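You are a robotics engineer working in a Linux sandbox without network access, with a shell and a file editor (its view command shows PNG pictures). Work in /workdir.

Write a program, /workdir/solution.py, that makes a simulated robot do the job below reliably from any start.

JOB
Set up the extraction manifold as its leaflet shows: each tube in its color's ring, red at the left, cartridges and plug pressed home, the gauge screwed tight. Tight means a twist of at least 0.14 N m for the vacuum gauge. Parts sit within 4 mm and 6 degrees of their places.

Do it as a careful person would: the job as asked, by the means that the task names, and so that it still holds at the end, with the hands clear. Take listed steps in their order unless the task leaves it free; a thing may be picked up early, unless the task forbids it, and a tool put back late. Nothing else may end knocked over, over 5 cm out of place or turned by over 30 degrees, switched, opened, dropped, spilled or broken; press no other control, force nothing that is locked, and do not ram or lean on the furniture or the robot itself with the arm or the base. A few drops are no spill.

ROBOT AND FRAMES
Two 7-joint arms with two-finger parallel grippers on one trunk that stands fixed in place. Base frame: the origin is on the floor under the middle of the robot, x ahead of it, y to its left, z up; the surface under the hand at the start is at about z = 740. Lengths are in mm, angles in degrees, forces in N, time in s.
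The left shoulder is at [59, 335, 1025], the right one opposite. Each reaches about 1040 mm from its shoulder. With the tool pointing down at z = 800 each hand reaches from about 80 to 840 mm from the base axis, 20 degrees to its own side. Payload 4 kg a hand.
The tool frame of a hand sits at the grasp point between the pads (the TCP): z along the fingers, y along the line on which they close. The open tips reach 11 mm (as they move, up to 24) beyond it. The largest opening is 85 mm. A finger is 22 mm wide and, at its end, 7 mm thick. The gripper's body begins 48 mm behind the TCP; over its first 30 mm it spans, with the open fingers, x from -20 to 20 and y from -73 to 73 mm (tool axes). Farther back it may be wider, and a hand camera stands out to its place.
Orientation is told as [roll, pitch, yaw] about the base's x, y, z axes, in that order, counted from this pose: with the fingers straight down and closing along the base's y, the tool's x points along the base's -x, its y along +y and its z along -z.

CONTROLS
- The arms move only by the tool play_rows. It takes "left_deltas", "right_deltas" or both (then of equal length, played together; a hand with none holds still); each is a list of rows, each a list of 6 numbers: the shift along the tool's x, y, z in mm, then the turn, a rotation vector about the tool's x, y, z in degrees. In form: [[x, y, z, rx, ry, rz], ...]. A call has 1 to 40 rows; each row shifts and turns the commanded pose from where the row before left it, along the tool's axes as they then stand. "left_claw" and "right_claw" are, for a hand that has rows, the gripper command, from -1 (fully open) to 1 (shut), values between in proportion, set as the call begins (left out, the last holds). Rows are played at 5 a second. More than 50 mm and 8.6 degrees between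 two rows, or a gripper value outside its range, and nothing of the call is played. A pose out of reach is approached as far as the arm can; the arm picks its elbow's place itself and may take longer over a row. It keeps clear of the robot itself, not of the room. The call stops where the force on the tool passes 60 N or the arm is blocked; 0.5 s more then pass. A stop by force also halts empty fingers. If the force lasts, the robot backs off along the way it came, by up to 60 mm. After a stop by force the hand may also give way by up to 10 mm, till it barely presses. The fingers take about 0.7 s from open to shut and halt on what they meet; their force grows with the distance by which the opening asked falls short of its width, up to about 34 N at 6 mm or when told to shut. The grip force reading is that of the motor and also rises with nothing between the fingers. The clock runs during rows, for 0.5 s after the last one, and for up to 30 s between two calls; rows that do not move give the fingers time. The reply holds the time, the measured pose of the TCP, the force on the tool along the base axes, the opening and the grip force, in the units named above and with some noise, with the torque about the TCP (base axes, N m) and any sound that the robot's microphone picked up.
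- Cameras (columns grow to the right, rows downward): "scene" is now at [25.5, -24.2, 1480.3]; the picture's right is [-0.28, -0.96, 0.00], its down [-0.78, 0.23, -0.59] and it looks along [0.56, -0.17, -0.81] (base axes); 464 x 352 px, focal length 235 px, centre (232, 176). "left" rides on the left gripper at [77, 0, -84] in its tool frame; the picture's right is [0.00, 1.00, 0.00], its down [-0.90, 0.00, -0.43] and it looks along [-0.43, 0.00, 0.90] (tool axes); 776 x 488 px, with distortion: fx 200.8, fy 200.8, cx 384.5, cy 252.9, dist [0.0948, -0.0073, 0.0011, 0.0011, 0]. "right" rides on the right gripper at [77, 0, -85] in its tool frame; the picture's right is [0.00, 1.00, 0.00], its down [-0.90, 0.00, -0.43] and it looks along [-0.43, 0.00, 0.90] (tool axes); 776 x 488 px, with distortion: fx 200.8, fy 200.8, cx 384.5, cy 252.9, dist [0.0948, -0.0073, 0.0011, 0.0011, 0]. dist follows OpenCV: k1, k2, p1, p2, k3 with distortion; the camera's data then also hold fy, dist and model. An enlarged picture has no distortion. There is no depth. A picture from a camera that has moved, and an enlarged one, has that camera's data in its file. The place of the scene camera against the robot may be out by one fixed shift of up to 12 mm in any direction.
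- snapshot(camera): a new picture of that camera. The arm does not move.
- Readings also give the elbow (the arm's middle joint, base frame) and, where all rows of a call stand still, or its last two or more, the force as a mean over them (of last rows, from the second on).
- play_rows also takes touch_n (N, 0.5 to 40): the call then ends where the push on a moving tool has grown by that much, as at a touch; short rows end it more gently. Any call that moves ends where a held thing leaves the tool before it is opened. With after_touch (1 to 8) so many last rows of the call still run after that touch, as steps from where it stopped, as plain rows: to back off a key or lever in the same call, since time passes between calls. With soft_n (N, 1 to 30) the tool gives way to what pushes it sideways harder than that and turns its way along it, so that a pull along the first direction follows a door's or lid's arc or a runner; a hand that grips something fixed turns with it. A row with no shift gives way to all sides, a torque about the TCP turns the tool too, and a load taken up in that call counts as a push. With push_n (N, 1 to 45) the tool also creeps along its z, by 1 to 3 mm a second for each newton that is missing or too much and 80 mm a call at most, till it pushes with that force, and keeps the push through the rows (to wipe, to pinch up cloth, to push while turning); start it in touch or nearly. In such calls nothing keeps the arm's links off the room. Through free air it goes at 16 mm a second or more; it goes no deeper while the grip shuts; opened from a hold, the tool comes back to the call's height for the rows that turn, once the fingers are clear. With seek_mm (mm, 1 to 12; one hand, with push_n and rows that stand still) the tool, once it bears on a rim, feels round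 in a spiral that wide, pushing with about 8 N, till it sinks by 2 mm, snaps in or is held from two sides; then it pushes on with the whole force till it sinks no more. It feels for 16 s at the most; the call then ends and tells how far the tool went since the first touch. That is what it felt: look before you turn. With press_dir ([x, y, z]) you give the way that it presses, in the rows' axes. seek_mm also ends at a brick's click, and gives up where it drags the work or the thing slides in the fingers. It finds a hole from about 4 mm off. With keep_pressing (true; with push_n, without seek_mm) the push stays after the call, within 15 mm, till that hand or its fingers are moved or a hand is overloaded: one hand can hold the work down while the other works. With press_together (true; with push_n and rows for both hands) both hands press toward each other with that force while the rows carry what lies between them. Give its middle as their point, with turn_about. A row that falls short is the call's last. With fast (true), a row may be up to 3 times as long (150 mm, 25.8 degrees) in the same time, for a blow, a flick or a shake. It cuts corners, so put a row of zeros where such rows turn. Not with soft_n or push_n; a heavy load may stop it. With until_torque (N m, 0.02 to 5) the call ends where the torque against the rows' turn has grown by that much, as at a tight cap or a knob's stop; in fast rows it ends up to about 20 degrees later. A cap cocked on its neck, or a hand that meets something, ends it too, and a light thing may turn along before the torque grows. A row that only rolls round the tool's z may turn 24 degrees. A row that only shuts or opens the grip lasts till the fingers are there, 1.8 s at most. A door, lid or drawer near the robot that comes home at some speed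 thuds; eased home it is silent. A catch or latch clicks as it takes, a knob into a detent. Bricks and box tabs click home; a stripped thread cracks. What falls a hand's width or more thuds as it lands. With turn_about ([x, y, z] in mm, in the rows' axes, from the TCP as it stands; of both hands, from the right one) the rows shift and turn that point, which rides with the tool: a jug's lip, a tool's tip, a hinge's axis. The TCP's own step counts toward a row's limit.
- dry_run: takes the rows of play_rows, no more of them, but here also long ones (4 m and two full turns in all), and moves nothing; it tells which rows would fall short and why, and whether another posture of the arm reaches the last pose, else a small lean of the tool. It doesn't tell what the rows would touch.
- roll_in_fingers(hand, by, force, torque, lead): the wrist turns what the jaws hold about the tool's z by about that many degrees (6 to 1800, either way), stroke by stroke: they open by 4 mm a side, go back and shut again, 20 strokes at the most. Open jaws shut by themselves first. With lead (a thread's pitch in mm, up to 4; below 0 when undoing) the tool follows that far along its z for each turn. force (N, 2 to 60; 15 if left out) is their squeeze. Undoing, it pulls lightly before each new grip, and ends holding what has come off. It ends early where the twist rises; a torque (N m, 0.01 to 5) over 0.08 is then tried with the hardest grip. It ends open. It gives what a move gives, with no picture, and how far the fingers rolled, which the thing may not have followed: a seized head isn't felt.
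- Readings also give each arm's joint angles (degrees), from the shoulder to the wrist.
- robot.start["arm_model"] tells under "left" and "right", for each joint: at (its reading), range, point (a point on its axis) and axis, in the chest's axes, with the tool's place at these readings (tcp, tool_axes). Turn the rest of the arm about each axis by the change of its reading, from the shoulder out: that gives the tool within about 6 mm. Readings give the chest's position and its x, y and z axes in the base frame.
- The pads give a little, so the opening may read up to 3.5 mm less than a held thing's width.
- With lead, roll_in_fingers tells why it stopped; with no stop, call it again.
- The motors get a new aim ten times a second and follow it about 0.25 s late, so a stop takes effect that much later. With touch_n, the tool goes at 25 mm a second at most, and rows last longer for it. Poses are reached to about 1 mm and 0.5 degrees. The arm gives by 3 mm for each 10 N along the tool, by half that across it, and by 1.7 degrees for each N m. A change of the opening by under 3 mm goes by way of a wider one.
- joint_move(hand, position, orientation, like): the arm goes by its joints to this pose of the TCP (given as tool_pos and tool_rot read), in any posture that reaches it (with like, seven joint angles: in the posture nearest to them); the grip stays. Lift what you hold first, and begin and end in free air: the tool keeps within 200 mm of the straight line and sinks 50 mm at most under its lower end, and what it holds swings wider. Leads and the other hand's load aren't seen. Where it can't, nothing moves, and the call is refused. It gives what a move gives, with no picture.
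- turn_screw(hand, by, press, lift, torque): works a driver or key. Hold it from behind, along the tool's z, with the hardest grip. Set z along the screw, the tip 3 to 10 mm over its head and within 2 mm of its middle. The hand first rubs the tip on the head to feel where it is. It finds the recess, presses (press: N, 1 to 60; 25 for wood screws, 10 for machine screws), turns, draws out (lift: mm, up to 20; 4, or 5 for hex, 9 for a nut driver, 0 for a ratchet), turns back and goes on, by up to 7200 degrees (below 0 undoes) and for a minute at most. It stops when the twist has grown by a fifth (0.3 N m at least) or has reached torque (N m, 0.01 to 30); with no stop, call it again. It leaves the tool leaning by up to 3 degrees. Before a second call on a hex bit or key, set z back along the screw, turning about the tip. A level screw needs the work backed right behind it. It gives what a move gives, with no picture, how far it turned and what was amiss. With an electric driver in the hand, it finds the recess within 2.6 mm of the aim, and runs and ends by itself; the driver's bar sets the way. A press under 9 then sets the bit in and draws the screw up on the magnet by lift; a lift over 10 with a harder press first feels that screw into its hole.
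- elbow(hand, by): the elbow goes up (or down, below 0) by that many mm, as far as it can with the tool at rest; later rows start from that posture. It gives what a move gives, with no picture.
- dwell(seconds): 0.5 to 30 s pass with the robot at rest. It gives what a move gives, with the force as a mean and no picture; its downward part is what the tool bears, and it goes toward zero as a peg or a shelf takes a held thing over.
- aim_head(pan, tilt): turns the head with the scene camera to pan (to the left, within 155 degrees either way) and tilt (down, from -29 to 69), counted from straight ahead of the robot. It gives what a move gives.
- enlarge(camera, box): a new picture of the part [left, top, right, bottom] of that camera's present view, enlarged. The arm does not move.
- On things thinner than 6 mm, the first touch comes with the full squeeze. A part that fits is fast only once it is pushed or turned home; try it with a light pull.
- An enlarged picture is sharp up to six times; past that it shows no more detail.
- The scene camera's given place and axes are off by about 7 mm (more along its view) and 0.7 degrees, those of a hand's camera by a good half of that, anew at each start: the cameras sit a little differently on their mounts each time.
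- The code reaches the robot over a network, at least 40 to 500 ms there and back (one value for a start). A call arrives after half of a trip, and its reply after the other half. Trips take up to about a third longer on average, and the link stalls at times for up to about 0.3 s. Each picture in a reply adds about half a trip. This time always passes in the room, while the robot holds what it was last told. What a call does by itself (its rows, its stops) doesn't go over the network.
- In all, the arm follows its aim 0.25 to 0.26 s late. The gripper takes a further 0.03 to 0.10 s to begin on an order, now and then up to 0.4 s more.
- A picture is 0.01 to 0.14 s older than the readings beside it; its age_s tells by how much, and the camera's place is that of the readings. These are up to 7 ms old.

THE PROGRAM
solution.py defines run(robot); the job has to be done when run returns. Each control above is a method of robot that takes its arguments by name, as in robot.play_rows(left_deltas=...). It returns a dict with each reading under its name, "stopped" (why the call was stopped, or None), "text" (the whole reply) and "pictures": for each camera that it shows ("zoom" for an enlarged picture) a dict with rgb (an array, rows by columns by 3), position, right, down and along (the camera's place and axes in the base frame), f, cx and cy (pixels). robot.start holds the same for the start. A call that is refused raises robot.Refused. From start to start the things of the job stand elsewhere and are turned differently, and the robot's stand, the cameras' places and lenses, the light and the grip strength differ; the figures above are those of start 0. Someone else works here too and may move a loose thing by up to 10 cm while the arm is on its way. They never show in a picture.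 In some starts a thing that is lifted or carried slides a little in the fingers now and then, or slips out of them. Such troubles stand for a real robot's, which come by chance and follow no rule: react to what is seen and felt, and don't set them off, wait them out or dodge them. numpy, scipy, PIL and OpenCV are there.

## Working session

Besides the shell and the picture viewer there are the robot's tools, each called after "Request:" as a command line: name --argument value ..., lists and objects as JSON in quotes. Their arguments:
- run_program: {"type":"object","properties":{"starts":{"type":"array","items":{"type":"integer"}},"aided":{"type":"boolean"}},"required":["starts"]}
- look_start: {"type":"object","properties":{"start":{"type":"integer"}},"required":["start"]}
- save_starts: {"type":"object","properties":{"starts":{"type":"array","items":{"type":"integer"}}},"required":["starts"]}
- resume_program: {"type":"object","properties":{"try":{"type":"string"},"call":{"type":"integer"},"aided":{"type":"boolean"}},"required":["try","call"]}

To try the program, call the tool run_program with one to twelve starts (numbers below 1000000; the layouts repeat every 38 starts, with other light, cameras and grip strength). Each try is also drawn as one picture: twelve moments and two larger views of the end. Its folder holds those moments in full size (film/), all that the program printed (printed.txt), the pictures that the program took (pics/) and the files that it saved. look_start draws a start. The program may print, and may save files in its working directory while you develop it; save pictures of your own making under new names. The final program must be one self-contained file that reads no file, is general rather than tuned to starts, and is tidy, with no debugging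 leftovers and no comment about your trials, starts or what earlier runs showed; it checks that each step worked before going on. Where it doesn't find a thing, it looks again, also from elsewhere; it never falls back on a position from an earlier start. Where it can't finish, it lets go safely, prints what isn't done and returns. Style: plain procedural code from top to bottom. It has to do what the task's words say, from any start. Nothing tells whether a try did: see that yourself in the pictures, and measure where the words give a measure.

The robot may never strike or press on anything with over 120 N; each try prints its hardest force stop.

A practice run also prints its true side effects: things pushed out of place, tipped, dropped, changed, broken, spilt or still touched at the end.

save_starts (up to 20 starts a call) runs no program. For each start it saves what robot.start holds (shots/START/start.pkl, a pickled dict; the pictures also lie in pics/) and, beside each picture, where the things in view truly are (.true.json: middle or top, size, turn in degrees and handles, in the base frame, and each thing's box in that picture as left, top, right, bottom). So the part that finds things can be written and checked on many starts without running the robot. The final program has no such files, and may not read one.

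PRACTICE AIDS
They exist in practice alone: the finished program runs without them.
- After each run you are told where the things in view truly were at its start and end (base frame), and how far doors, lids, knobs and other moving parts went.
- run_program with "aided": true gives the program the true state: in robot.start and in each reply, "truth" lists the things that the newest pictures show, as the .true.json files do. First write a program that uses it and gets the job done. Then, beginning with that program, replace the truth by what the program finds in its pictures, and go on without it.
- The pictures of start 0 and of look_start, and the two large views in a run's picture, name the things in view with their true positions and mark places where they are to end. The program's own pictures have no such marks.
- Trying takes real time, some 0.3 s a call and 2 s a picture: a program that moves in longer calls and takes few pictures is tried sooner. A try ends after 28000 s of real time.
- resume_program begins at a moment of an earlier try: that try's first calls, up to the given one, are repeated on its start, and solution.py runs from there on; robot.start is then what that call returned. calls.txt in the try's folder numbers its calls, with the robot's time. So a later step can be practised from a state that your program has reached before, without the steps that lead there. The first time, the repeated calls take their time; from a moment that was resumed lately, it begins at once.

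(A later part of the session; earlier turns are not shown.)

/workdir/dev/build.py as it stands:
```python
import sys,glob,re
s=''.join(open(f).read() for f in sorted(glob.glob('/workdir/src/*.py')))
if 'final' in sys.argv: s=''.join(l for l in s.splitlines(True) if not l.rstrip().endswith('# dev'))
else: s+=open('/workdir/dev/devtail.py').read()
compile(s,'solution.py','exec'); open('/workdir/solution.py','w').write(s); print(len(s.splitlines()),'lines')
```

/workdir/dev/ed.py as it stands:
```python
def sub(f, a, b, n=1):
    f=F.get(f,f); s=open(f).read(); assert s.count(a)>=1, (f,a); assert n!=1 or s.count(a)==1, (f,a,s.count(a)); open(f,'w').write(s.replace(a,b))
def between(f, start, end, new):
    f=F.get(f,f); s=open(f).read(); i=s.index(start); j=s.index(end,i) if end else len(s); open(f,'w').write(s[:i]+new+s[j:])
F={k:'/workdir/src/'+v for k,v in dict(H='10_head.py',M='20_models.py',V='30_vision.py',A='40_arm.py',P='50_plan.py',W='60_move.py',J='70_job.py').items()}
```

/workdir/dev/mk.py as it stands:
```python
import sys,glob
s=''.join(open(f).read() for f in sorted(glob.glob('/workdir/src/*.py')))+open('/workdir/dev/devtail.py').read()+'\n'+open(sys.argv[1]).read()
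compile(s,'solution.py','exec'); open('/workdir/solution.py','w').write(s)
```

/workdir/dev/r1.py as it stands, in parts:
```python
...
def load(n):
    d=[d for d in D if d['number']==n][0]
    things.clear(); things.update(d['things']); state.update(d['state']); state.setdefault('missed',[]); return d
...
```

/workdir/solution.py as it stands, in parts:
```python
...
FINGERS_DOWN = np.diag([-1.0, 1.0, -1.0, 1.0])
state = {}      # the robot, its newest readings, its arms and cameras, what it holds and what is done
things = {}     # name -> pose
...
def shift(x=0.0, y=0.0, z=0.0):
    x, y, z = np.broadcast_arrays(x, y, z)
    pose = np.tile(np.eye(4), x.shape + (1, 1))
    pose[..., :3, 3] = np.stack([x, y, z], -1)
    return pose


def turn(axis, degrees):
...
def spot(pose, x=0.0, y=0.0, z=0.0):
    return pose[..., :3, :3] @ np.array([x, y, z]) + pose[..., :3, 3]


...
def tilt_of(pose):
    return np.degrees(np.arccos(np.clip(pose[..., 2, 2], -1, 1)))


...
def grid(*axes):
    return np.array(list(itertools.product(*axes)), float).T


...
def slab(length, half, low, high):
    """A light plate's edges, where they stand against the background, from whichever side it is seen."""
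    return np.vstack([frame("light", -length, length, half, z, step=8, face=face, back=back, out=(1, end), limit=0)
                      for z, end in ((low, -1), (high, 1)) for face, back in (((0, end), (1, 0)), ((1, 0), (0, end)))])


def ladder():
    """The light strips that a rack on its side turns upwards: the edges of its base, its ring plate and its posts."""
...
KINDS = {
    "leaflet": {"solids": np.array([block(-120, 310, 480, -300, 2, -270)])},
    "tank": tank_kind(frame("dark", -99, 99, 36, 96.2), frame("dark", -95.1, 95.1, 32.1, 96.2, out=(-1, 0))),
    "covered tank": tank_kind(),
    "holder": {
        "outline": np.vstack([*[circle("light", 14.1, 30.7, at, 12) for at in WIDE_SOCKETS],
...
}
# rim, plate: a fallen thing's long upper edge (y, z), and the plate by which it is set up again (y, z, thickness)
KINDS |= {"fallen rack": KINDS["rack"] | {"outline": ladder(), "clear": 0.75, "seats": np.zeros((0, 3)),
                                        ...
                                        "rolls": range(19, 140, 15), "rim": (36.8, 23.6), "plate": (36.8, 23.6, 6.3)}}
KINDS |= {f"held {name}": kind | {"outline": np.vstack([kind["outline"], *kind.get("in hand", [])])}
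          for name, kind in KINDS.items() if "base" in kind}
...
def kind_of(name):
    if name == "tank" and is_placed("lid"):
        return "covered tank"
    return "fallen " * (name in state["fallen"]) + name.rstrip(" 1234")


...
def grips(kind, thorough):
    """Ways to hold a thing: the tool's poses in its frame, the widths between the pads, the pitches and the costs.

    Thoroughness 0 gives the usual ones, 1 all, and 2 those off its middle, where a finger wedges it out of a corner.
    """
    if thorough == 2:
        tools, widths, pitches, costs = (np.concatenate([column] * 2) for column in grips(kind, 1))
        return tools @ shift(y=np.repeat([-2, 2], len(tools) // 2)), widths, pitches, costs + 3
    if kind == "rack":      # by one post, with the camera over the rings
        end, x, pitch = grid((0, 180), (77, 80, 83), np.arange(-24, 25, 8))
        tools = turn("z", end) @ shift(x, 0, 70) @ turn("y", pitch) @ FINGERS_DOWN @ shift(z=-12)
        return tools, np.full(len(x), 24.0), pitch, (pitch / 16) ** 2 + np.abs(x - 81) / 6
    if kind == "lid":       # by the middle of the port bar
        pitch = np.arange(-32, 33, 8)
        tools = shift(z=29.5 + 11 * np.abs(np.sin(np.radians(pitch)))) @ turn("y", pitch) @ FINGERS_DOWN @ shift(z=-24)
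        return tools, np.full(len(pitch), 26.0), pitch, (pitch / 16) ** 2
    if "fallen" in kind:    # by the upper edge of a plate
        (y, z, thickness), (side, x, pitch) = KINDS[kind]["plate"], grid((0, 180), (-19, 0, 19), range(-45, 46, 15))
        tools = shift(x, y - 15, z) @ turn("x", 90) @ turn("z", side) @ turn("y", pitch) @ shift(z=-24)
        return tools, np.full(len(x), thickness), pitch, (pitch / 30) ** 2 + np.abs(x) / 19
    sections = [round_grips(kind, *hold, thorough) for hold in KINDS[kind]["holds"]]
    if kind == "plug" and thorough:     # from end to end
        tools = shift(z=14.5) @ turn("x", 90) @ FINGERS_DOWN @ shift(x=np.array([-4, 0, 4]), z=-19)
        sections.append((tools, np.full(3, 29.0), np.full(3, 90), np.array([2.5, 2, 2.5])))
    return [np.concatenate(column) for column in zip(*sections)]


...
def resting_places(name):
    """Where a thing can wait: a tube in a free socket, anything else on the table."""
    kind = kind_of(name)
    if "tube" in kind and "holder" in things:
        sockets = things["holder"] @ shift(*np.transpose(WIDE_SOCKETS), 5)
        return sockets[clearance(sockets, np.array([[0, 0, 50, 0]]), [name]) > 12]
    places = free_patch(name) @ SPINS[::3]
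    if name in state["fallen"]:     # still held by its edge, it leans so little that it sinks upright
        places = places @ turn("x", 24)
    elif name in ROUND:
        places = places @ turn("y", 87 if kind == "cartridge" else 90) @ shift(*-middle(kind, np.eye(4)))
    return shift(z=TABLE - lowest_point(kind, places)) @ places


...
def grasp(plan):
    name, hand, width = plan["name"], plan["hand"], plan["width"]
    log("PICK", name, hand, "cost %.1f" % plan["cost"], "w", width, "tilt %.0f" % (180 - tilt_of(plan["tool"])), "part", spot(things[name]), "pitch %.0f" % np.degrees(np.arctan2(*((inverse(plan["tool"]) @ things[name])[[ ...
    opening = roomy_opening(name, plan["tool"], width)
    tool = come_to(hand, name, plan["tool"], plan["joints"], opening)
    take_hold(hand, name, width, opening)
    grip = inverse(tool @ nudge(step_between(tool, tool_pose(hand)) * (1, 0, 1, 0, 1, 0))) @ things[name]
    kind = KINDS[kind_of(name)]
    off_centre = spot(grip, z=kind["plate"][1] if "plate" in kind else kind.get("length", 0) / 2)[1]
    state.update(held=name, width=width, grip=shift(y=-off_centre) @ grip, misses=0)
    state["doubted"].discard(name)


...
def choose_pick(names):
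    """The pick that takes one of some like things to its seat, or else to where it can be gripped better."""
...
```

```bash
cd /workdir; cat > /tmp/e1.py <<'EOF'
exec(open('/workdir/dev/ed.py').read())
sub('J','''    kind = KINDS[kind_of(name)]
    off_centre = spot(grip, z=kind["plate"][1] if "plate" in kind else kind.get("length", 0) / 2)[1]
''','''    off_centre = spot(grip, z=KINDS[kind_of(name)].get("length", 0) / 2)[1] * (name not in state["fallen"])
''')
between('M','# rim, plate:','KINDS |= {f"held','''# rolls, rim: by how much a fallen thing may have rolled about its length, and its long upper edge (y, z) then
KINDS |= {"fallen rack": KINDS["rack"] | {"outline": ladder(), "clear": 0.75, "seats": np.zeros((0, 3)),
                                          "rolls": [99], "rim": (28.5, 2)},
          "fallen lid": KINDS["lid"] | {"outline": slab(99.8, 36.8, 20.5, 26.8), "seats": np.zeros((0, 3)),
                                        "rolls": range(19, 140, 15), "rim": (36.8, 23.6)}}
''')
between('P','    if "fallen" in kind:    # by the upper','    sections = [round_grips','''    if kind == "fallen rack":   # by the faces of one post, from halfway between its top and its upper side
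        x, side, pitch = grid((-83, 83), (-90, 90), range(30, 71, 10))
        tools = shift(x, 0, 65) @ turn("x", -pitch) @ turn("z", side) @ FINGERS_DOWN @ shift(z=-24)
        return tools, np.full(len(x), 6.0), pitch, ((pitch - 50) / 15) ** 2
    if kind == "fallen lid":    # by the upper edge of its plate
        x, side, pitch = grid((-19, 0, 19), (0, 180), range(-45, 46, 15))
        tools = shift(x, 22, 23.6) @ turn("x", 90) @ turn("z", side) @ turn("y", pitch) @ shift(z=-24)
        return tools, np.full(len(x), 6.3), pitch, (pitch / 30) ** 2 + np.abs(x) / 19
''')
sub('P','''    if name in state["fallen"]:     # still held''','''    if kind == "fallen lid":    # still held''')
EOF
python /tmp/e1.py; python dev/mk.py dev/x_tumble.py; cat > /tmp/t1.py <<'EOF'
import sys,pickle,numpy as np
exec(open('/workdir/solution.py').read().split("np.set_printoptions")[0])
np.set_printoptions(suppress=True, precision=1, linewidth=220)
def log(*a): pass
for s,n in ((80,164),(77,134),(81,112),(87,100)):
    D=pickle.load(open(f'/workdir/runs/031_start{s}/dumps.pkl','rb'))
    d=[d for d in D if d['number']>n][0]
    things.clear(); things.update(d['things']); state.update(d['state'])
    p=choose_pick(['rack']); print(s,p['cost'],p['hand'],180-tilt_of(p['tool']),spot(p['tool']),p['joints'])
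EOF
export OMP_NUM_THREADS=1 OPENBLAS_NUM_THREADS=1; python /tmp/t1.py
```

```text
80 36.70801892287514 left 27.525076946745997 [ 358.  -276.2  779.7] [ 66.6  76.8 -62.   30.   83.4 101.8  62.1]
77 31.145373844391433 right 47.457171920897565 [ 493.9 -486.2  775.7] [-55.5  45.1  -0.  113.6 -64.4  53.9 -26.2]Traceback (most recent call last):
  File "/tmp/t1.py", line 9, in <module>
    p=choose_pick(['rack']); print(s,p['cost'],p['hand'],180-tilt_of(p['tool']),spot(p['tool']),p['joints'])
  File "<string>", line 1773, in choose_pick
Setback: no grip reaches the fallen rack
```

```bash
cd /workdir; sed -i 's/x, side, pitch = grid((-83, 83), (-90, 90), range(30, 71, 10))/x, side, pitch = grid((-83, 83), (-90, 90), range(30, 91, 10))/; s/pitch, ((pitch - 50) \/ 15) \*\* 2/pitch, ((pitch - 55) \/ 20) ** 2/' src/50_plan.py; python dev/mk.py dev/x_tumble.py; export OMP_NUM_THREADS=1 OPENBLAS_NUM_THREADS=1; python /tmp/t1.py
```

```text
80 34.23595927425514 left 17.52507707923371 [ 361.4 -274.4  781.3] [ 61.5  70.2 -47.9  35.7  60.4  92.   65.1]
77 31.001082555790912 right 37.457280919396055 [ 496.1 -484.1  778.5] [-48.4  38.4  -0.  113.9 -57.8  45.9 -39.9]
81 35.58546857139589 right 17.014887326867665 [ 360.1 -467.9  781.4] [  3.1  31.6  61.9 134.8 -65.3  50.4 -41.7]
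87 31.48075560250399 right 38.36490707887597 [ 489.8 -397.4  777.1] [-37.2  44.4  -0.   99.7 -40.1  61.1 -37.3]
```

```bash
cd /workdir; python dev/build.py; rm -rf src_032; cp -r src src_032
```

```text
1957 lines
```

Request:
run_program --starts '[114,115,118,119,120,122,123,125,128,129,142,151]' --aided true

```text
start 114: the program ran to its end; ended at 905 s after 423 calls; force stops 0; side effects: none; picture: runs/032_start114/film.png
truly, at the start (base frame, mm): glass manifold tank middle [553.0, -139.0, 788.0], turned -84.0 degrees; tube rack middle [501.0, -419.0, 780.0], turned -116.0 degrees; manifold lid middle [685.0, -145.0, 767.0], turned -85.0 degrees; red collection tube middle [613.0, 111.0, 782.0], turned -95.0 degrees; yellow collection tube middle [525.0, 119.0, 782.0], turned -95.0 degrees; green collection tube middle [656.0, 107.0, 782.0], turned -95.0 degrees; blue collection tube middle [569.0, 115.0, 782.0], turned -95.0 degrees; extraction cartridge middle [379.0, -71.0, 749.0], turned -80.0 degrees; extraction cartridge middle [567.0, 68.0, 782.0], turned -95.0 degrees; extraction cartridge middle [611.0, 65.0, 782.0], turned -95.0 degrees; extraction cartridge middle [701.0, -8.0, 749.0], turned 111.0 degrees; vacuum gauge middle [706.0, 103.0, 770.0], turned -95.0 degrees; parts holder middle [614.0, 87.0, 756.0], turned -95.0 degrees; manifold leaflet middle [856.0, -156.0, 873.0], turned -88.0 degrees
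truly, at the end (base frame, mm): glass manifold tank middle [553.0, -139.0, 788.0], turned -84.0 degrees; tube rack middle [550.0, -112.0, 794.0], turned -84.0 degrees; manifold lid middle [551.0, -113.0, 844.0], turned -84.0 degrees; red collection tube middle [545.0, -56.0, 795.0], turned -90.0 degrees; yellow collection tube middle [548.0, -93.0, 795.0], turned -134.0 degrees; green collection tube middle [552.0, -130.0, 795.0], turned -134.0 degrees; blue collection tube middle [556.0, -168.0, 795.0], turned -89.0 degrees; extraction cartridge middle [545.0, -56.0, 899.0], turned -7.0 degrees; extraction cartridge middle [558.0, -169.0, 899.0], turned -142.0 degrees; extraction cartridge middle [549.0, -94.0, 899.0], turned -122.0 degrees; extraction cartridge middle [553.0, -132.0, 899.0], turned 85.0 degrees; vacuum gauge middle [539.0, -248.0, 800.0], turned -5.0 degrees; vent plug middle [591.0, -242.0, 796.0], turned -93.0 degrees; cover nut middle [575.0, -672.0, 847.0], turned -90.0 degrees; pump head cover middle [575.0, -730.0, 838.0], turned -90.0 degrees; blue t-shirt middle [468.0, 608.0, 784.0], its own corners (two of the hem, then the upper outer ends) [[562.0, 616.0, 744.0], [457.0, 588.0, 742.0], [548.0, 736.0, 752.0], [537.0, 548.0, 741.0]], the middle of its top edge [357.0, 640.0, 744.0], 12% lying open
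The manifold is set up; the gauge is tight at 0.21 N m.

start 115: the program ran to its end; ended at 1124 s after 493 calls; force stops 0; side effects: none; picture: runs/032_start115/film.png
truly, at the start (base frame, mm): glass manifold tank middle [574.0, -142.0, 788.0], turned -58.0 degrees; tube rack middle [560.0, -423.0, 780.0], turned -34.0 degrees; manifold lid middle [736.0, -60.0, 767.0], turned 91.0 degrees; red collection tube middle [648.0, 155.0, 782.0], turned -90.0 degrees; yellow collection tube middle [560.0, 154.0, 782.0], turned -90.0 degrees; green collection tube middle [692.0, 155.0, 782.0], turned -90.0 degrees; blue collection tube middle [604.0, 155.0, 782.0], turned -90.0 degrees; extraction cartridge middle [375.0, 27.0, 749.0], turned -117.0 degrees; extraction cartridge middle [594.0, 27.0, 749.0], turned 89.0 degrees; extraction cartridge middle [650.0, 109.0, 782.0], turned -90.0 degrees; extraction cartridge middle [694.0, 109.0, 782.0], turned -90.0 degrees; vacuum gauge middle [730.0, 232.0, 758.0], turned -122.0 degrees; vent plug middle [742.0, 107.0, 765.0], turned -90.0 degrees; parts holder middle [652.0, 131.0, 756.0], turned -90.0 degrees
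truly, at the end (base frame, mm): glass manifold tank middle [574.0, -142.0, 788.0], turned -58.0 degrees; tube rack middle [559.0, -121.0, 794.0], turned -58.0 degrees; manifold lid middle [560.0, -120.0, 844.0], turned 122.0 degrees; red collection tube middle [529.0, -73.0, 795.0], turned -41.0 degrees; yellow collection tube middle [549.0, -104.0, 795.0], turned -103.0 degrees; green collection tube middle [569.0, -137.0, 795.0], turned -88.0 degrees; blue collection tube middle [589.0, -170.0, 795.0], turned -58.0 degrees; extraction cartridge middle [590.0, -168.0, 899.0], turned -176.0 degrees; extraction cartridge middle [550.0, -104.0, 899.0], turned 138.0 degrees; extraction cartridge middle [570.0, -136.0, 899.0], turned -76.0 degrees; extraction cartridge middle [530.0, -72.0, 899.0], turned -122.0 degrees; vacuum gauge middle [609.0, -247.0, 800.0], turned -12.0 degrees; vent plug middle [653.0, -219.0, 796.0], turned -73.0 degrees; cover nut middle [625.0, -622.0, 847.0], turned -90.0 degrees; pump head cover middle [625.0, -680.0, 838.0], turned -90.0 degrees; rotor spider middle [619.0, -680.0, 833.0], turned -90.0 degrees
Trying again: the fingers did not get hold of the rack.
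Trying again: the gauge has slipped out of the fingers.
The manifold is set up; the gauge is tight at 0.20 N m.

start 118: the program ran to its end; ended at 978 s after 424 calls; force stops 0; side effects: none; picture: runs/032_start118/film.png
truly, at the start (base frame, mm): glass manifold tank middle [539.0, -93.0, 788.0], turned -86.0 degrees; tube rack middle [405.0, -329.0, 780.0], turned -86.0 degrees; manifold lid middle [658.0, -72.0, 767.0], turned -85.0 degrees; red collection tube middle [622.0, 165.0, 782.0], turned -75.0 degrees; yellow collection tube middle [537.0, 141.0, 782.0], turned -75.0 degrees; green collection tube middle [665.0, 177.0, 782.0], turned -75.0 degrees; blue collection tube middle [580.0, 153.0, 782.0], turned -75.0 degrees; extraction cartridge middle [403.0, -6.0, 749.0], turned -138.0 degrees; extraction cartridge middle [594.0, 109.0, 782.0], turned -75.0 degrees; extraction cartridge middle [637.0, 121.0, 782.0], turned -75.0 degrees; extraction cartridge middle [679.0, 132.0, 782.0], turned -75.0 degrees; vacuum gauge middle [713.0, 190.0, 770.0], turned -75.0 degrees; vent plug middle [737.0, 118.0, 755.0], turned -174.0 degrees; parts holder middle [632.0, 143.0, 756.0], turned -75.0 degrees
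truly, at the end (base frame, mm): glass manifold tank middle [539.0, -94.0, 788.0], turned -86.0 degrees; tube rack middle [537.0, -67.0, 794.0], turned -86.0 degrees; manifold lid middle [538.0, -66.0, 844.0], turned -86.0 degrees; red collection tube middle [532.0, -11.0, 795.0], turned -56.0 degrees; yellow collection tube middle [536.0, -48.0, 795.0], turned -56.0 degrees; green collection tube middle [538.0, -86.0, 795.0], turned -175.0 degrees; blue collection tube middle [542.0, -123.0, 795.0], turned -68.0 degrees; extraction cartridge middle [536.0, -47.0, 899.0], turned -177.0 degrees; extraction cartridge middle [542.0, -123.0, 899.0], turned 31.0 degrees; extraction cartridge middle [539.0, -85.0, 899.0], turned -58.0 degrees; extraction cartridge middle [533.0, -10.0, 899.0], turned -44.0 degrees; vacuum gauge middle [521.0, -202.0, 800.0], turned -50.0 degrees; vent plug middle [573.0, -198.0, 796.0], turned -166.0 degrees; cover nut middle [575.0, -622.0, 847.0], turned -90.0 degrees; pump head cover middle [575.0, -680.0, 838.0], turned -90.0 degrees; rotor spider middle [569.0, -680.0, 833.0], turned -90.0 degrees
The manifold is set up; the gauge is tight at 0.23 N m.

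start 119: the program ran to its end; ended at 1291 s after 526 calls; force stops 0; side effects: none; picture: runs/032_start119/film.png
truly, at the start (base frame, mm): glass manifold tank middle [518.0, -130.0, 788.0], turned 93.0 degrees; tube rack middle [513.0, -392.0, 780.0], turned 125.0 degrees; manifold lid middle [656.0, -156.0, 767.0], turned -76.0 degrees; red collection tube middle [605.0, 148.0, 782.0], turned -90.0 degrees; yellow collection tube middle [517.0, 148.0, 782.0], turned -90.0 degrees; green collection tube middle [649.0, 148.0, 782.0], turned -90.0 degrees; blue collection tube middle [561.0, 148.0, 782.0], turned -90.0 degrees; extraction cartridge middle [403.0, 73.0, 749.0], turned 110.0 degrees; extraction cartridge middle [563.0, 101.0, 782.0], turned -90.0 degrees; extraction cartridge middle [607.0, 102.0, 782.0], turned -90.0 degrees; extraction cartridge middle [674.0, 50.0, 749.0], turned -82.0 degrees; vacuum gauge middle [701.0, 222.0, 758.0], turned 52.0 degrees; vent plug middle [730.0, 85.0, 749.0], turned -107.0 degrees; parts holder middle [609.0, 124.0, 756.0], turned -90.0 degrees
truly, at the end (base frame, mm): glass manifold tank middle [518.0, -129.0, 788.0], turned 93.0 degrees; tube rack middle [520.0, -157.0, 794.0], turned 94.0 degrees; manifold lid middle [520.0, -156.0, 844.0], turned -86.0 degrees; red collection tube middle [525.0, -214.0, 795.0], turned -86.0 degrees; yellow collection tube middle [521.0, -175.0, 795.0], turned -131.0 degrees; green collection tube middle [518.0, -137.0, 795.0], turned -25.0 degrees; blue collection tube middle [516.0, -99.0, 795.0], turned -110.0 degrees; extraction cartridge middle [519.0, -138.0, 900.0], turned -13.0 degrees; extraction cartridge middle [521.0,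 -175.0, 899.0], turned -87.0 degrees; extraction cartridge middle [516.0, -100.0, 899.0], turned -83.0 degrees; extraction cartridge middle [523.0, -213.0, 899.0], turned -172.0 degrees; vacuum gauge middle [538.0, -21.0, 800.0], turned 74.0 degrees; vent plug middle [486.0, -24.0, 796.0], turned 102.0 degrees; cover nut middle [575.0, -622.0, 847.0], turned -90.0 degrees; pump head cover middle [575.0, -680.0, 838.0], turned -90.0 degrees; rotor spider middle [569.0, -680.0, 833.0], turned -90.0 degrees
Trying again: the gauge has slipped out of the fingers.
Trying again: the gauge has slipped out of the fingers.
The manifold is set up; the gauge is tight at 0.21 N m.

start 120: the program ran to its end; ended at 1011 s after 449 calls; force stops 0; side effects: none; picture: runs/032_start120/film.png
truly, at the start (base frame, mm): glass manifold tank middle [575.0, -123.0, 788.0], turned -71.0 degrees; tube rack middle [621.0, -371.0, 780.0], turned 49.0 degrees; manifold lid middle [737.0, -123.0, 767.0], turned -85.0 degrees; red collection tube middle [655.0, 148.0, 782.0], turned -90.0 degrees; yellow collection tube middle [567.0, 148.0, 782.0], turned -90.0 degrees; green collection tube middle [699.0, 148.0, 782.0], turned -90.0 degrees; blue collection tube middle [611.0, 148.0, 782.0], turned -90.0 degrees; extraction cartridge middle [426.0, -1.0, 749.0], turned -83.0 degrees; extraction cartridge middle [633.0, 133.0, 753.0], turned 1.0 degrees; extraction cartridge middle [716.0, 25.0, 749.0], turned -99.0 degrees; extraction cartridge middle [701.0, 102.0, 782.0], turned -90.0 degrees; vacuum gauge middle [748.0, 204.0, 758.0], turned -172.0 degrees; blue t-shirt middle [518.0, 658.0, 784.0], its own corners (two of the hem, then the upper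 outer ends) [[612.0, 666.0, 744.0], [507.0, 638.0, 742.0], [598.0, 786.0, 752.0], [587.0, 598.0, 741.0]], the middle of its top edge [407.0, 690.0, 744.0], 12% lying open
truly, at the end (base frame, mm): glass manifold tank middle [575.0, -123.0, 788.0], turned -71.0 degrees; tube rack middle [565.0, -98.0, 794.0], turned -71.0 degrees; manifold lid middle [566.0, -98.0, 844.0], turned -71.0 degrees; red collection tube middle [547.0, -43.0, 795.0], turned -161.0 degrees; yellow collection tube middle [560.0, -80.0, 795.0], turned -116.0 degrees; green collection tube middle [572.0, -115.0, 795.0], turned -56.0 degrees; blue collection tube middle [584.0, -152.0, 795.0], turned -177.0 degrees; extraction cartridge middle [547.0, -44.0, 900.0], turned -11.0 degrees; extraction cartridge middle [572.0, -116.0, 899.0], turned 169.0 degrees; extraction cartridge middle [559.0, -80.0, 899.0], turned 62.0 degrees; extraction cartridge middle [584.0, -152.0, 899.0], turned -126.0 degrees; vacuum gauge middle [585.0, -233.0, 800.0], turned -129.0 degrees; vent plug middle [634.0, -216.0, 796.0], turned -7.0 degrees; cover nut middle [625.0, -622.0, 847.0], turned -90.0 degrees; pump head cover middle [625.0, -680.0, 838.0], turned -90.0 degrees; rotor spider middle [619.0, -680.0, 833.0], turned -90.0 degrees
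Trying again: the way to the lid is blocked.
The manifold is set up; the gauge is tight at 0.20 N m.

start 122: the program ran to its end; ended at 1049 s after 479 calls; force stops 0; side effects: none; picture: runs/032_start122/film.png
truly, at the start (base frame, mm): glass manifold tank middle [489.0, -116.0, 788.0], turned -177.0 degrees; tube rack middle [614.0, -319.0, 780.0], turned 95.0 degrees; manifold lid middle [745.0, -108.0, 767.0], turned -90.0 degrees; red collection tube middle [655.0, 148.0, 782.0], turned -90.0 degrees; yellow collection tube middle [567.0, 148.0, 782.0], turned -90.0 degrees; green collection tube middle [699.0, 148.0, 782.0], turned -90.0 degrees; blue collection tube middle [611.0, 148.0, 782.0], turned -90.0 degrees; extraction cartridge middle [431.0, 46.0, 749.0], turned 31.0 degrees; extraction cartridge middle [587.0, 40.0, 749.0], turned 120.0 degrees; extraction cartridge middle [657.0, 102.0, 782.0], turned -90.0 degrees; extraction cartridge middle [682.0, 57.0, 749.0], turned 50.0 degrees; vacuum gauge middle [766.0, 204.0, 758.0], turned 32.0 degrees; vent plug middle [767.0, 79.0, 753.0], turned -36.0 degrees; parts holder middle [659.0, 124.0, 756.0], turned -90.0 degrees
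truly, at the end (base frame, mm): glass manifold tank middle [488.0, -116.0, 788.0], turned -177.0 degrees; tube rack middle [515.0, -115.0, 794.0], turned -177.0 degrees; manifold lid middle [515.0, -114.0, 844.0], turned -177.0 degrees; red collection tube middle [571.0, -111.0, 795.0], turned -103.0 degrees; yellow collection tube middle [534.0, -113.0, 795.0], turned -143.0 degrees; green collection tube middle [495.0, -115.0, 795.0], turned -162.0 degrees; blue collection tube middle [457.0, -118.0, 795.0], turned 4.0 degrees; extraction cartridge middle [496.0, -115.0, 899.0], turned 155.0 degrees; extraction cartridge middle [534.0, -113.0, 899.0], turned 180.0 degrees; extraction cartridge middle [572.0, -111.0, 899.0], turned -77.0 degrees; extraction cartridge middle [458.0, -117.0, 899.0], turned 161.0 degrees; vacuum gauge middle [380.0, -95.0, 800.0], turned -37.0 degrees; vent plug middle [383.0, -147.0, 796.0], turned 78.0 degrees; cover nut middle [625.0, -622.0, 847.0], turned -90.0 degrees; pump head cover middle [625.0, -680.0, 838.0], turned -90.0 degrees; rotor spider middle [619.0, -680.0, 833.0], turned -90.0 degrees
Trying again: the lid is not where it was.
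The manifold is set up; the gauge is tight at 0.20 N m.

start 123: the program ran to its end; ended at 966 s after 423 calls; force stops 0; side effects: none; picture: runs/032_start123/film.png
truly, at the start (base frame, mm): glass manifold tank middle [450.0, -165.0, 788.0], turned 0.0 degrees; tube rack middle [479.0, -395.0, 780.0], turned 135.0 degrees; manifold lid middle [670.0, -190.0, 767.0], turned 96.0 degrees; red collection tube middle [605.0, 98.0, 782.0], turned -90.0 degrees; yellow collection tube middle [517.0, 98.0, 782.0], turned -90.0 degrees; green collection tube middle [649.0, 98.0, 782.0], turned -90.0 degrees; blue collection tube middle [561.0, 98.0, 782.0], turned -90.0 degrees; extraction cartridge middle [402.0, 13.0, 749.0], turned 0.0 degrees; extraction cartridge middle [470.0, -34.0, 749.0], turned 29.0 degrees; extraction cartridge middle [552.0, -46.0, 749.0], turned 65.0 degrees; extraction cartridge middle [670.0, -12.0, 749.0], turned 158.0 degrees; vacuum gauge middle [707.0, 161.0, 758.0], turned -10.0 degrees; vent plug middle [735.0, 34.0, 754.0], turned -3.0 degrees; parts holder middle [609.0, 74.0, 756.0], turned -90.0 degrees
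truly, at the end (base frame, mm): glass manifold tank middle [450.0, -165.0, 788.0], turned 0.0 degrees; tube rack middle [422.0, -167.0, 794.0], turned 1.0 degrees; manifold lid middle [423.0, -166.0, 844.0], turned -180.0 degrees; red collection tube middle [364.0, -167.0, 795.0], turned 90.0 degrees; yellow collection tube middle [402.0, -167.0, 795.0], turned -135.0 degrees; green collection tube middle [441.0, -166.0, 795.0], turned -134.0 degrees; blue collection tube middle [478.0, -166.0, 795.0], turned -45.0 degrees; extraction cartridge middle [480.0, -166.0, 899.0], turned -178.0 degrees; extraction cartridge middle [404.0, -166.0, 899.0], turned -167.0 degrees; extraction cartridge middle [366.0, -166.0, 899.0], turned -152.0 degrees; extraction cartridge middle [442.0, -166.0, 899.0], turned -165.0 degrees; vacuum gauge middle [557.0, -191.0, 800.0], turned 73.0 degrees; vent plug middle [557.0, -139.0, 796.0], turned -123.0 degrees; cover nut middle [575.0, -672.0, 847.0], turned -90.0 degrees; pump head cover middle [575.0, -730.0, 838.0], turned -90.0 degrees; blue t-shirt middle [468.0, 607.0, 784.0], its own corners (two of the hem, then the upper outer ends) [[562.0, 616.0, 744.0], [458.0, 588.0, 742.0], [549.0, 736.0, 752.0], [537.0, 547.0, 741.0]], the middle of its top edge [357.0, 640.0, 744.0], 12% lying open
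The manifold is set up; the gauge is tight at 0.21 N m.

start 125: the program ran to its end; ended at 1019 s after 443 calls; force stops 0; side effects: none; picture: runs/032_start125/film.png
truly, at the start (base frame, mm): glass manifold tank middle [526.0, -124.0, 788.0], turned -91.0 degrees; tube rack middle [501.0, -350.0, 780.0], turned -34.0 degrees; manifold lid middle [673.0, -173.0, 767.0], turned -81.0 degrees; red collection tube middle [605.0, 98.0, 782.0], turned -90.0 degrees; yellow collection tube middle [517.0, 98.0, 782.0], turned -90.0 degrees; green collection tube middle [649.0, 98.0, 782.0], turned -90.0 degrees; blue collection tube middle [561.0, 98.0, 782.0], turned -90.0 degrees; extraction cartridge middle [377.0, -80.0, 749.0], turned 148.0 degrees; extraction cartridge middle [563.0, 52.0, 782.0], turned -90.0 degrees; extraction cartridge middle [643.0, -12.0, 749.0], turned 74.0 degrees; extraction cartridge middle [651.0, 52.0, 782.0], turned -90.0 degrees; vacuum gauge middle [669.0, 164.0, 758.0], turned -116.0 degrees; vent plug middle [725.0, 16.0, 748.0], turned 18.0 degrees; parts holder middle [609.0, 74.0, 756.0], turned -90.0 degrees; manifold leaflet middle [858.0, -230.0, 873.0], turned -87.0 degrees
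truly, at the end (base frame, mm): glass manifold tank middle [526.0, -124.0, 788.0], turned -91.0 degrees; tube rack middle [527.0, -96.0, 794.0], turned -91.0 degrees; manifold lid middle [527.0, -97.0, 844.0], turned -91.0 degrees; red collection tube middle [528.0, -39.0, 795.0], turned 178.0 degrees; yellow collection tube middle [527.0, -77.0, 795.0], turned -111.0 degrees; green collection tube middle [527.0, -116.0, 795.0], turned -31.0 degrees; blue collection tube middle [526.0, -153.0, 795.0], turned -74.0 degrees; extraction cartridge middle [527.0, -78.0, 899.0], turned -169.0 degrees; extraction cartridge middle [525.0, -154.0, 899.0], turned -117.0 degrees; extraction cartridge middle [526.0, -116.0, 899.0], turned 161.0 degrees; extraction cartridge middle [528.0, -40.0, 899.0], turned -66.0 degrees; vacuum gauge middle [498.0, -230.0, 800.0], turned -80.0 degrees; vent plug middle [550.0, -231.0, 796.0], turned 137.0 degrees; cover nut middle [575.0, -672.0, 847.0], turned -90.0 degrees; pump head cover middle [575.0, -730.0, 838.0], turned -90.0 degrees; blue t-shirt middle [468.0, 608.0, 784.0], its own corners (two of the hem, then the upper outer ends) [[562.0, 616.0, 744.0], [457.0, 588.0, 742.0], [548.0, 736.0, 752.0], [537.0, 548.0, 741.0]], the middle of its top edge [357.0, 640.0, 744.0], 12% lying open
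The manifold is set up; the gauge is tight at 0.22 N m.

start 128: the program ran to its end; ended at 1018 s after 476 calls; force stops 0; side effects: none; picture: runs/032_start128/film.png
truly, at the start (base frame, mm): glass manifold tank middle [551.0, -109.0, 788.0], turned -99.0 degrees; tube rack middle [707.0, -341.0, 780.0], turned 157.0 degrees; manifold lid middle [710.0, -112.0, 767.0], turned -101.0 degrees; red collection tube middle [684.0, 144.0, 782.0], turned -95.0 degrees; yellow collection tube middle [596.0, 151.0, 782.0], turned -95.0 degrees; green collection tube middle [728.0, 141.0, 782.0], turned -95.0 degrees; blue collection tube middle [640.0, 148.0, 782.0], turned -95.0 degrees; extraction cartridge middle [442.0, 104.0, 749.0], turned 179.0 degrees; extraction cartridge middle [639.0, 101.0, 782.0], turned -95.0 degrees; vacuum gauge middle [804.0, 173.0, 758.0], turned 95.0 degrees; vent plug middle [731.0, 39.0, 754.0], turned 143.0 degrees; parts holder middle [686.0, 120.0, 756.0], turned -95.0 degrees
truly, at the end (base frame, mm): glass manifold tank middle [551.0, -109.0, 788.0], turned -99.0 degrees; tube rack middle [555.0, -81.0, 794.0], turned -99.0 degrees; manifold lid middle [554.0, -83.0, 844.0], turned -99.0 degrees; red collection tube middle [564.0, -25.0, 795.0], turned -74.0 degrees; yellow collection tube middle [558.0, -62.0, 795.0], turned -148.0 degrees; green collection tube middle [552.0, -100.0, 795.0], turned -173.0 degrees; blue collection tube middle [545.0, -137.0, 795.0], turned -104.0 degrees; extraction cartridge middle [557.0, -65.0, 899.0], turned -11.0 degrees; extraction cartridge middle [545.0, -139.0, 899.0], turned -107.0 degrees; extraction cartridge middle [563.0, -27.0, 899.0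], turned -71.0 degrees; extraction cartridge middle [551.0, -102.0, 899.0], turned -61.0 degrees; vacuum gauge middle [508.0, -211.0, 800.0], turned 174.0 degrees; cover nut middle [625.0, -622.0, 847.0], turned -90.0 degrees; pump head cover middle [625.0, -680.0, 838.0], turned -90.0 degrees; rotor spider middle [619.0, -680.0, 833.0], turned -90.0 degrees; cover nut middle [625.0, -738.0, 847.0], turned -90.0 degrees
Trying again: the fingers did not get hold of the lid.
The manifold is set up; the gauge is tight at 0.22 N m.

start 129: the program ran to its end; ended at 1102 s after 492 calls; force stops 0; side effects: none; picture: runs/032_start129/film.png
truly, at the start (base frame, mm): glass manifold tank middle [571.0, -68.0, 788.0], turned -87.0 degrees; tube rack middle [611.0, -336.0, 780.0], turned -11.0 degrees; manifold lid middle [722.0, -12.0, 767.0], turned 87.0 degrees; red collection tube middle [655.0, 198.0, 782.0], turned -90.0 degrees; yellow collection tube middle [567.0, 198.0, 782.0], turned -90.0 degrees; green collection tube middle [699.0, 198.0, 782.0], turned -90.0 degrees; blue collection tube middle [611.0, 198.0, 782.0], turned -90.0 degrees; extraction cartridge middle [406.0, 103.0, 749.0], turned -27.0 degrees; extraction cartridge middle [613.0, 152.0, 782.0], turned -90.0 degrees; extraction cartridge middle [657.0, 152.0, 782.0], turned -90.0 degrees; extraction cartridge middle [707.0, 101.0, 768.0], turned -24.0 degrees; vacuum gauge middle [751.0, 244.0, 758.0], turned -76.0 degrees; vent plug middle [754.0, 122.0, 754.0], turned -78.0 degrees; parts holder middle [659.0, 174.0, 756.0], turned -90.0 degrees
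truly, at the end (base frame, mm): glass manifold tank middle [571.0, -68.0, 788.0], turned -87.0 degrees; tube rack middle [569.0, -42.0, 794.0], turned -87.0 degrees; manifold lid middle [570.0, -42.0, 844.0], turned 93.0 degrees; red collection tube middle [567.0, 15.0, 795.0], turned -87.0 degrees; yellow collection tube middle [568.0, -22.0, 795.0], turned -148.0 degrees; green collection tube middle [570.0, -61.0, 795.0], turned -58.0 degrees; blue collection tube middle [572.0, -98.0, 795.0], turned -72.0 degrees; extraction cartridge middle [569.0, -23.0, 899.0], turned 3.0 degrees; extraction cartridge middle [572.0, -99.0, 899.0], turned -134.0 degrees; extraction cartridge middle [567.0, 15.0, 899.0], turned -76.0 degrees; extraction cartridge middle [571.0, -61.0, 899.0], turned -13.0 degrees; vacuum gauge middle [550.0, -176.0, 800.0], turned -61.0 degrees; vent plug middle [602.0, -174.0, 796.0], turned -60.0 degrees; cover nut middle [625.0, -572.0, 847.0], turned -90.0 degrees; pump head cover middle [625.0, -630.0, 838.0], turned -90.0 degrees; cover nut middle [625.0, -688.0, 847.0], turned -90.0 degrees
Trying again: the cartridge 4 is not where it was.
The manifold is set up; the gauge is tight at 0.31 N m.

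start 142: the program ran to its end; ended at 1016 s after 475 calls; force stops 0; side effects: none; picture: runs/032_start142/film.png
truly, at the start (base frame, mm): glass manifold tank middle [499.0, -206.0, 788.0], turned -89.0 degrees; tube rack middle [557.0, -435.0, 780.0], turned 0.0 degrees; manifold lid middle [648.0, -228.0, 767.0], turned -59.0 degrees; red collection tube middle [669.0, 99.0, 782.0], turned -90.0 degrees; yellow collection tube middle [581.0, 99.0, 782.0], turned -90.0 degrees; green collection tube middle [713.0, 99.0, 782.0], turned -90.0 degrees; blue collection tube middle [625.0, 99.0, 782.0], turned -90.0 degrees; extraction cartridge middle [463.0, 22.0, 749.0], turned 17.0 degrees; extraction cartridge middle [627.0, 52.0, 782.0], turned -90.0 degrees; extraction cartridge middle [582.0, -36.0, 749.0], turned 4.0 degrees; extraction cartridge middle [715.0, 53.0, 782.0], turned -90.0 degrees; vacuum gauge middle [795.0, 137.0, 758.0], turned -126.0 degrees; vent plug middle [720.0, 13.0, 754.0], turned -119.0 degrees; parts holder middle [673.0, 75.0, 756.0], turned -90.0 degrees
truly, at the end (base frame, mm): glass manifold tank middle [499.0, -206.0, 788.0], turned -89.0 degrees; tube rack middle [498.0, -179.0, 794.0], turned -89.0 degrees; manifold lid middle [497.0, -180.0, 844.0], turned -89.0 degrees; red collection tube middle [497.0, -121.0, 795.0], turned -178.0 degrees; yellow collection tube middle [497.0, -160.0, 795.0], turned -134.0 degrees; green collection tube middle [499.0, -199.0, 795.0], turned 0.0 degrees; blue collection tube middle [499.0, -235.0, 795.0], turned -89.0 degrees; extraction cartridge middle [498.0, -199.0, 899.0], turned -168.0 degrees; extraction cartridge middle [496.0, -123.0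, 899.0], turned -78.0 degrees; extraction cartridge middle [497.0, -161.0, 899.0], turned -162.0 degrees; extraction cartridge middle [499.0, -237.0, 899.0], turned -136.0 degrees; vacuum gauge middle [475.0, -313.0, 800.0], turned -111.0 degrees; vent plug middle [527.0, -312.0, 796.0], turned -88.0 degrees; cover nut middle [625.0, -672.0, 847.0], turned -90.0 degrees; blue t-shirt middle [518.0, 608.0, 784.0], its own corners (two of the hem, then the upper outer ends) [[612.0, 616.0, 744.0], [507.0, 588.0, 742.0], [598.0, 736.0, 752.0], [587.0, 548.0, 741.0]], the middle of its top edge [407.0, 640.0, 744.0], 12% lying open; pump head cover middle [625.0, -730.0, 838.0], turned -90.0 degrees
Trying again: the cartridge 4 does not go in.
The manifold is set up; the gauge is tight at 0.22 N m.

start 151: the program ran to its end; ended at 986 s after 455 calls; force stops 0; side effects: none; picture: runs/032_start151/film.png
truly, at the start (base frame, mm): glass manifold tank middle [497.0, -196.0, 788.0], turned -155.0 degrees; tube rack middle [557.0, -387.0, 780.0], turned 174.0 degrees; manifold lid middle [717.0, -152.0, 767.0], turned -85.0 degrees; red collection tube middle [619.0, 168.0, 782.0], turned -96.0 degrees; yellow collection tube middle [532.0, 177.0, 782.0], turned -96.0 degrees; green collection tube middle [663.0, 163.0, 782.0], turned -96.0 degrees; blue collection tube middle [576.0, 173.0, 782.0], turned -96.0 degrees; extraction cartridge middle [436.0, -11.0, 749.0], turned -168.0 degrees; extraction cartridge middle [573.0, 126.0, 782.0], turned -96.0 degrees; extraction cartridge middle [700.0, 3.0, 749.0], turned 87.0 degrees; extraction cartridge middle [660.0, 117.0, 782.0], turned -96.0 degrees; vacuum gauge middle [809.0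, 149.0, 758.0], turned 76.0 degrees; vent plug middle [748.0, 59.0, 754.0], turned -31.0 degrees; parts holder middle [621.0, 143.0, 756.0], turned -96.0 degrees
truly, at the end (base frame, mm): glass manifold tank middle [497.0, -196.0, 788.0], turned -155.0 degrees; tube rack middle [520.0, -185.0, 794.0], turned -155.0 degrees; manifold lid middle [522.0, -185.0, 844.0], turned -155.0 degrees; red collection tube middle [572.0, -161.0, 795.0], turned -86.0 degrees; yellow collection tube middle [538.0, -176.0, 795.0], turned 154.0 degrees; green collection tube middle [503.0, -193.0, 795.0], turned -11.0 degrees; blue collection tube middle [468.0, -209.0, 795.0], turned 19.0 degrees; extraction cartridge middle [505.0, -193.0, 899.0], turned -153.0 degrees; extraction cartridge middle [470.0, -208.0, 899.0], turned -88.0 degrees; extraction cartridge middle [574.0, -161.0, 899.0], turned -9.0 degrees; extraction cartridge middle [539.0, -177.0, 899.0], turned -78.0 degrees; vacuum gauge middle [389.0, -218.0, 800.0], turned 131.0 degrees; vent plug middle [411.0, -265.0, 796.0], turned -66.0 degrees; cover nut middle [625.0, -622.0, 847.0], turned -90.0 degrees; pump head cover middle [625.0, -680.0, 838.0], turned -90.0 degrees; rotor spider middle [619.0, -680.0, 833.0], turned -90.0 degrees
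The manifold is set up; the gauge is tight at 0.26 N m.
```

```bash
cd /workdir; for s in 115 119 120 122 128 129 142; do echo == $s; grep -B6 "SETBACK" runs/032_start$s/log.txt | grep -v -e "force on the tool changed" -e "\] route" | cut -c1-190 | grep -v -E "^  [a-z]"; done
```

```text
== 115
[18 44] PICK rack right cost 2.7 w 24.0 tilt 0 part [ 559.7 -423.2  740. ] pitch -0
[23 72] track rack [[1.04, 0.95]] [ 0.5 -0.2  0. ] 23
[25 77] at rack [ 0.1  0.4 -0.4 -0.   0.   0.2] [-0.7 -0.6  0. ] opening 36.0
[26 78] grip 0.0 19.9 [ 0.  -0.6  0.2]
[29 82] SETBACK the fingers did not get hold of the rack
--
[317 758] track gauge [[1.26, 1.0]] [-0.4  1.1 -0. ] 317
[319 763] at gauge [-0.2  0.5 -0.6  0.  -0.3 -0. ] [-0.2  0.   0.4] opening 52.0
[320 764] grip 39.5 25.8 [-0.4  0.2  1. ]
[321 767] put cost 1.0
[322 768]   ! [] stopped (right hand): the held thing left the tool; the commanded pose is now the measured one
[323 769] SETBACK the gauge has slipped out of the fingers
== 119
[306 770] track gauge [[1.29, 1.0]] [0.1 0.3 0. ] 306
[308 776] at gauge [-0.2 -0.6  0.1  0.1  0.2 -0.2] [ 0.4 -0.3 -0.8] opening 52.0
[309 778] grip 39.4 27.1 [-0.2  0.1  0.2]
[310 780] put cost 0.7
[311 781]   ! [] stopped (left hand): the held thing left the tool; the commanded pose is now the measured one
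[312 782] SETBACK the gauge has slipped out of the fingers
--
[338 859] at gauge [ 0.2  1.  -0.5  0.1 -0.1 -0.2] [ 1.1  0.7 -0.3] opening 52.0
[339 860] grip 39.5 27.5 [ 0.2 -0.3  0.1]
[340 863] put cost 1.0
[341 864]   ! ['heard: thud'] 
[342 866]   ! [] stopped (left hand): the held thing left the tool; the commanded pose is now the measured one
[343 867] SETBACK the gauge has slipped out of the fingers
== 120
[132 314] PICK lid right cost 1.4 w 26.0 tilt 8 part [ 736.6 -122.9  739.8] pitch -8
[138 330] track lid [[1.02, 0.85]] [ 0.3  0.6 -0. ] 138
[140 335] at lid [ 0.1 -0.  -4.8  0.  -0.1  0.1] [ 0.4 -0.2  0.4] opening 38.0
[142 338] SETBACK the way to the lid is blocked
== 122
[128 296] lowered -0.2 off [-0.5 -0.6] [0.3 1.1 0.5] True
[132 300] confirm blue tube 1.23 1.00 [-0.6 -0.5  0.4 -0.8 -0.4  0. ] 132
[132 300] PICK lid right cost 1.8 w 26.0 tilt 8 part [ 745.2 -107.3  740. ] pitch -8
[138 310] track lid [[0.04, 0.84]] [ 0.7 -0.1 -0. ] 138
[138 310] SETBACK the lid is not where it was
== 128
[132 300] PICK lid right cost 1.4 w 26.0 tilt 0 part [ 709.6 -112.7  740. ] pitch 0
[139 311] track lid [[1.12, 0.9]] [0.3 0.6 0.1] 139
[141 316] at lid [ 0.7  0.7  0.5  0.1 -0.   0.3] [ 0.7  0.2 -0.3] opening 38.0
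[142 317] grip 0.0 16.7 [ 0.1  0.8 -0.1]
[145 321] SETBACK the fingers did not get hold of the lid
== 129
[225 540]   ! ['heard: snap'] 
[225 540] pressed 0.9 [-2.5  1.6  9. ] False
[229 546] PICK cartridge 4 right cost 4.6 w 15.6 tilt 37 part [420.   30.9 747.3] pitch -50
[236 564] track cartridge 4 [[0.56, 1.0]] [ 1.  -1.8  0. ] 236
[236 564] SETBACK the cartridge 4 is not where it was
== 142
[242 575] side view 0.56 [ 391.6 -111.7 1038. ] tilt 58
[244 575] held held cartridge [[1.11, 1.0], [0.79, 0.67]] [45 16 19 31 41 46 44 28 17 16] 5 [ 1.   0.  -1.2  0.   1.1  0.4] 243
[244 575] track lid [[0.17, 0.07], [1.09, 0.51]] [-0.3 -0.5 -0. ] 243
[247 583] lowered 18.2 off [0.4 0.3] [0.4 0.2 0.6] True
[251 590] SETBACK the cartridge 4 does not go in
```

Request:
look_start --start 5

```text
t: 0.0
left_tool_pos: [459.7, 289.7, 1051.1]
left_tool_rot: [0.0, 0.0, 0.0]
left_force: [-0.3, 0.5, 0.0]
left_torque: [0.02, 0.0, 0.04]
left_gripper_width: 85.1
left_grasp_force: 0.1
left_joint angles: [-39.9, 26.9, -69.3, 88.9, 25.3, 81.8, 148.9]
left_elbow: [197.5, 455.5, 1405.0]
right_tool_pos: [443.0, -123.7, 1107.2]
right_tool_rot: [0.0, 0.0, 0.0]
right_force: [0.4, -0.5, 0.5]
right_torque: [0.01, 0.03, -0.02]
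right_gripper_width: 85.0
right_grasp_force: 0.1
right_joint angles: [6.5, 19.6, -32.4, 74.5, 10.4, 88.8, 142.4]
right_elbow: [197.5, -323.4, 1421.8]
chest position: [-0.0, -0.2, 1024.9]
chest axes: [[1.0, 0.0, 0.0], [0.0, 1.0, 0.0], [0.0, 0.0, 1.0]]
head pan, tilt: [-15.0, 55.9]
pictures: runs/033_start5/pics/000_scene.png, runs/033_start5/pics/000_right.png, runs/033_start5/pics/000_left.png
```

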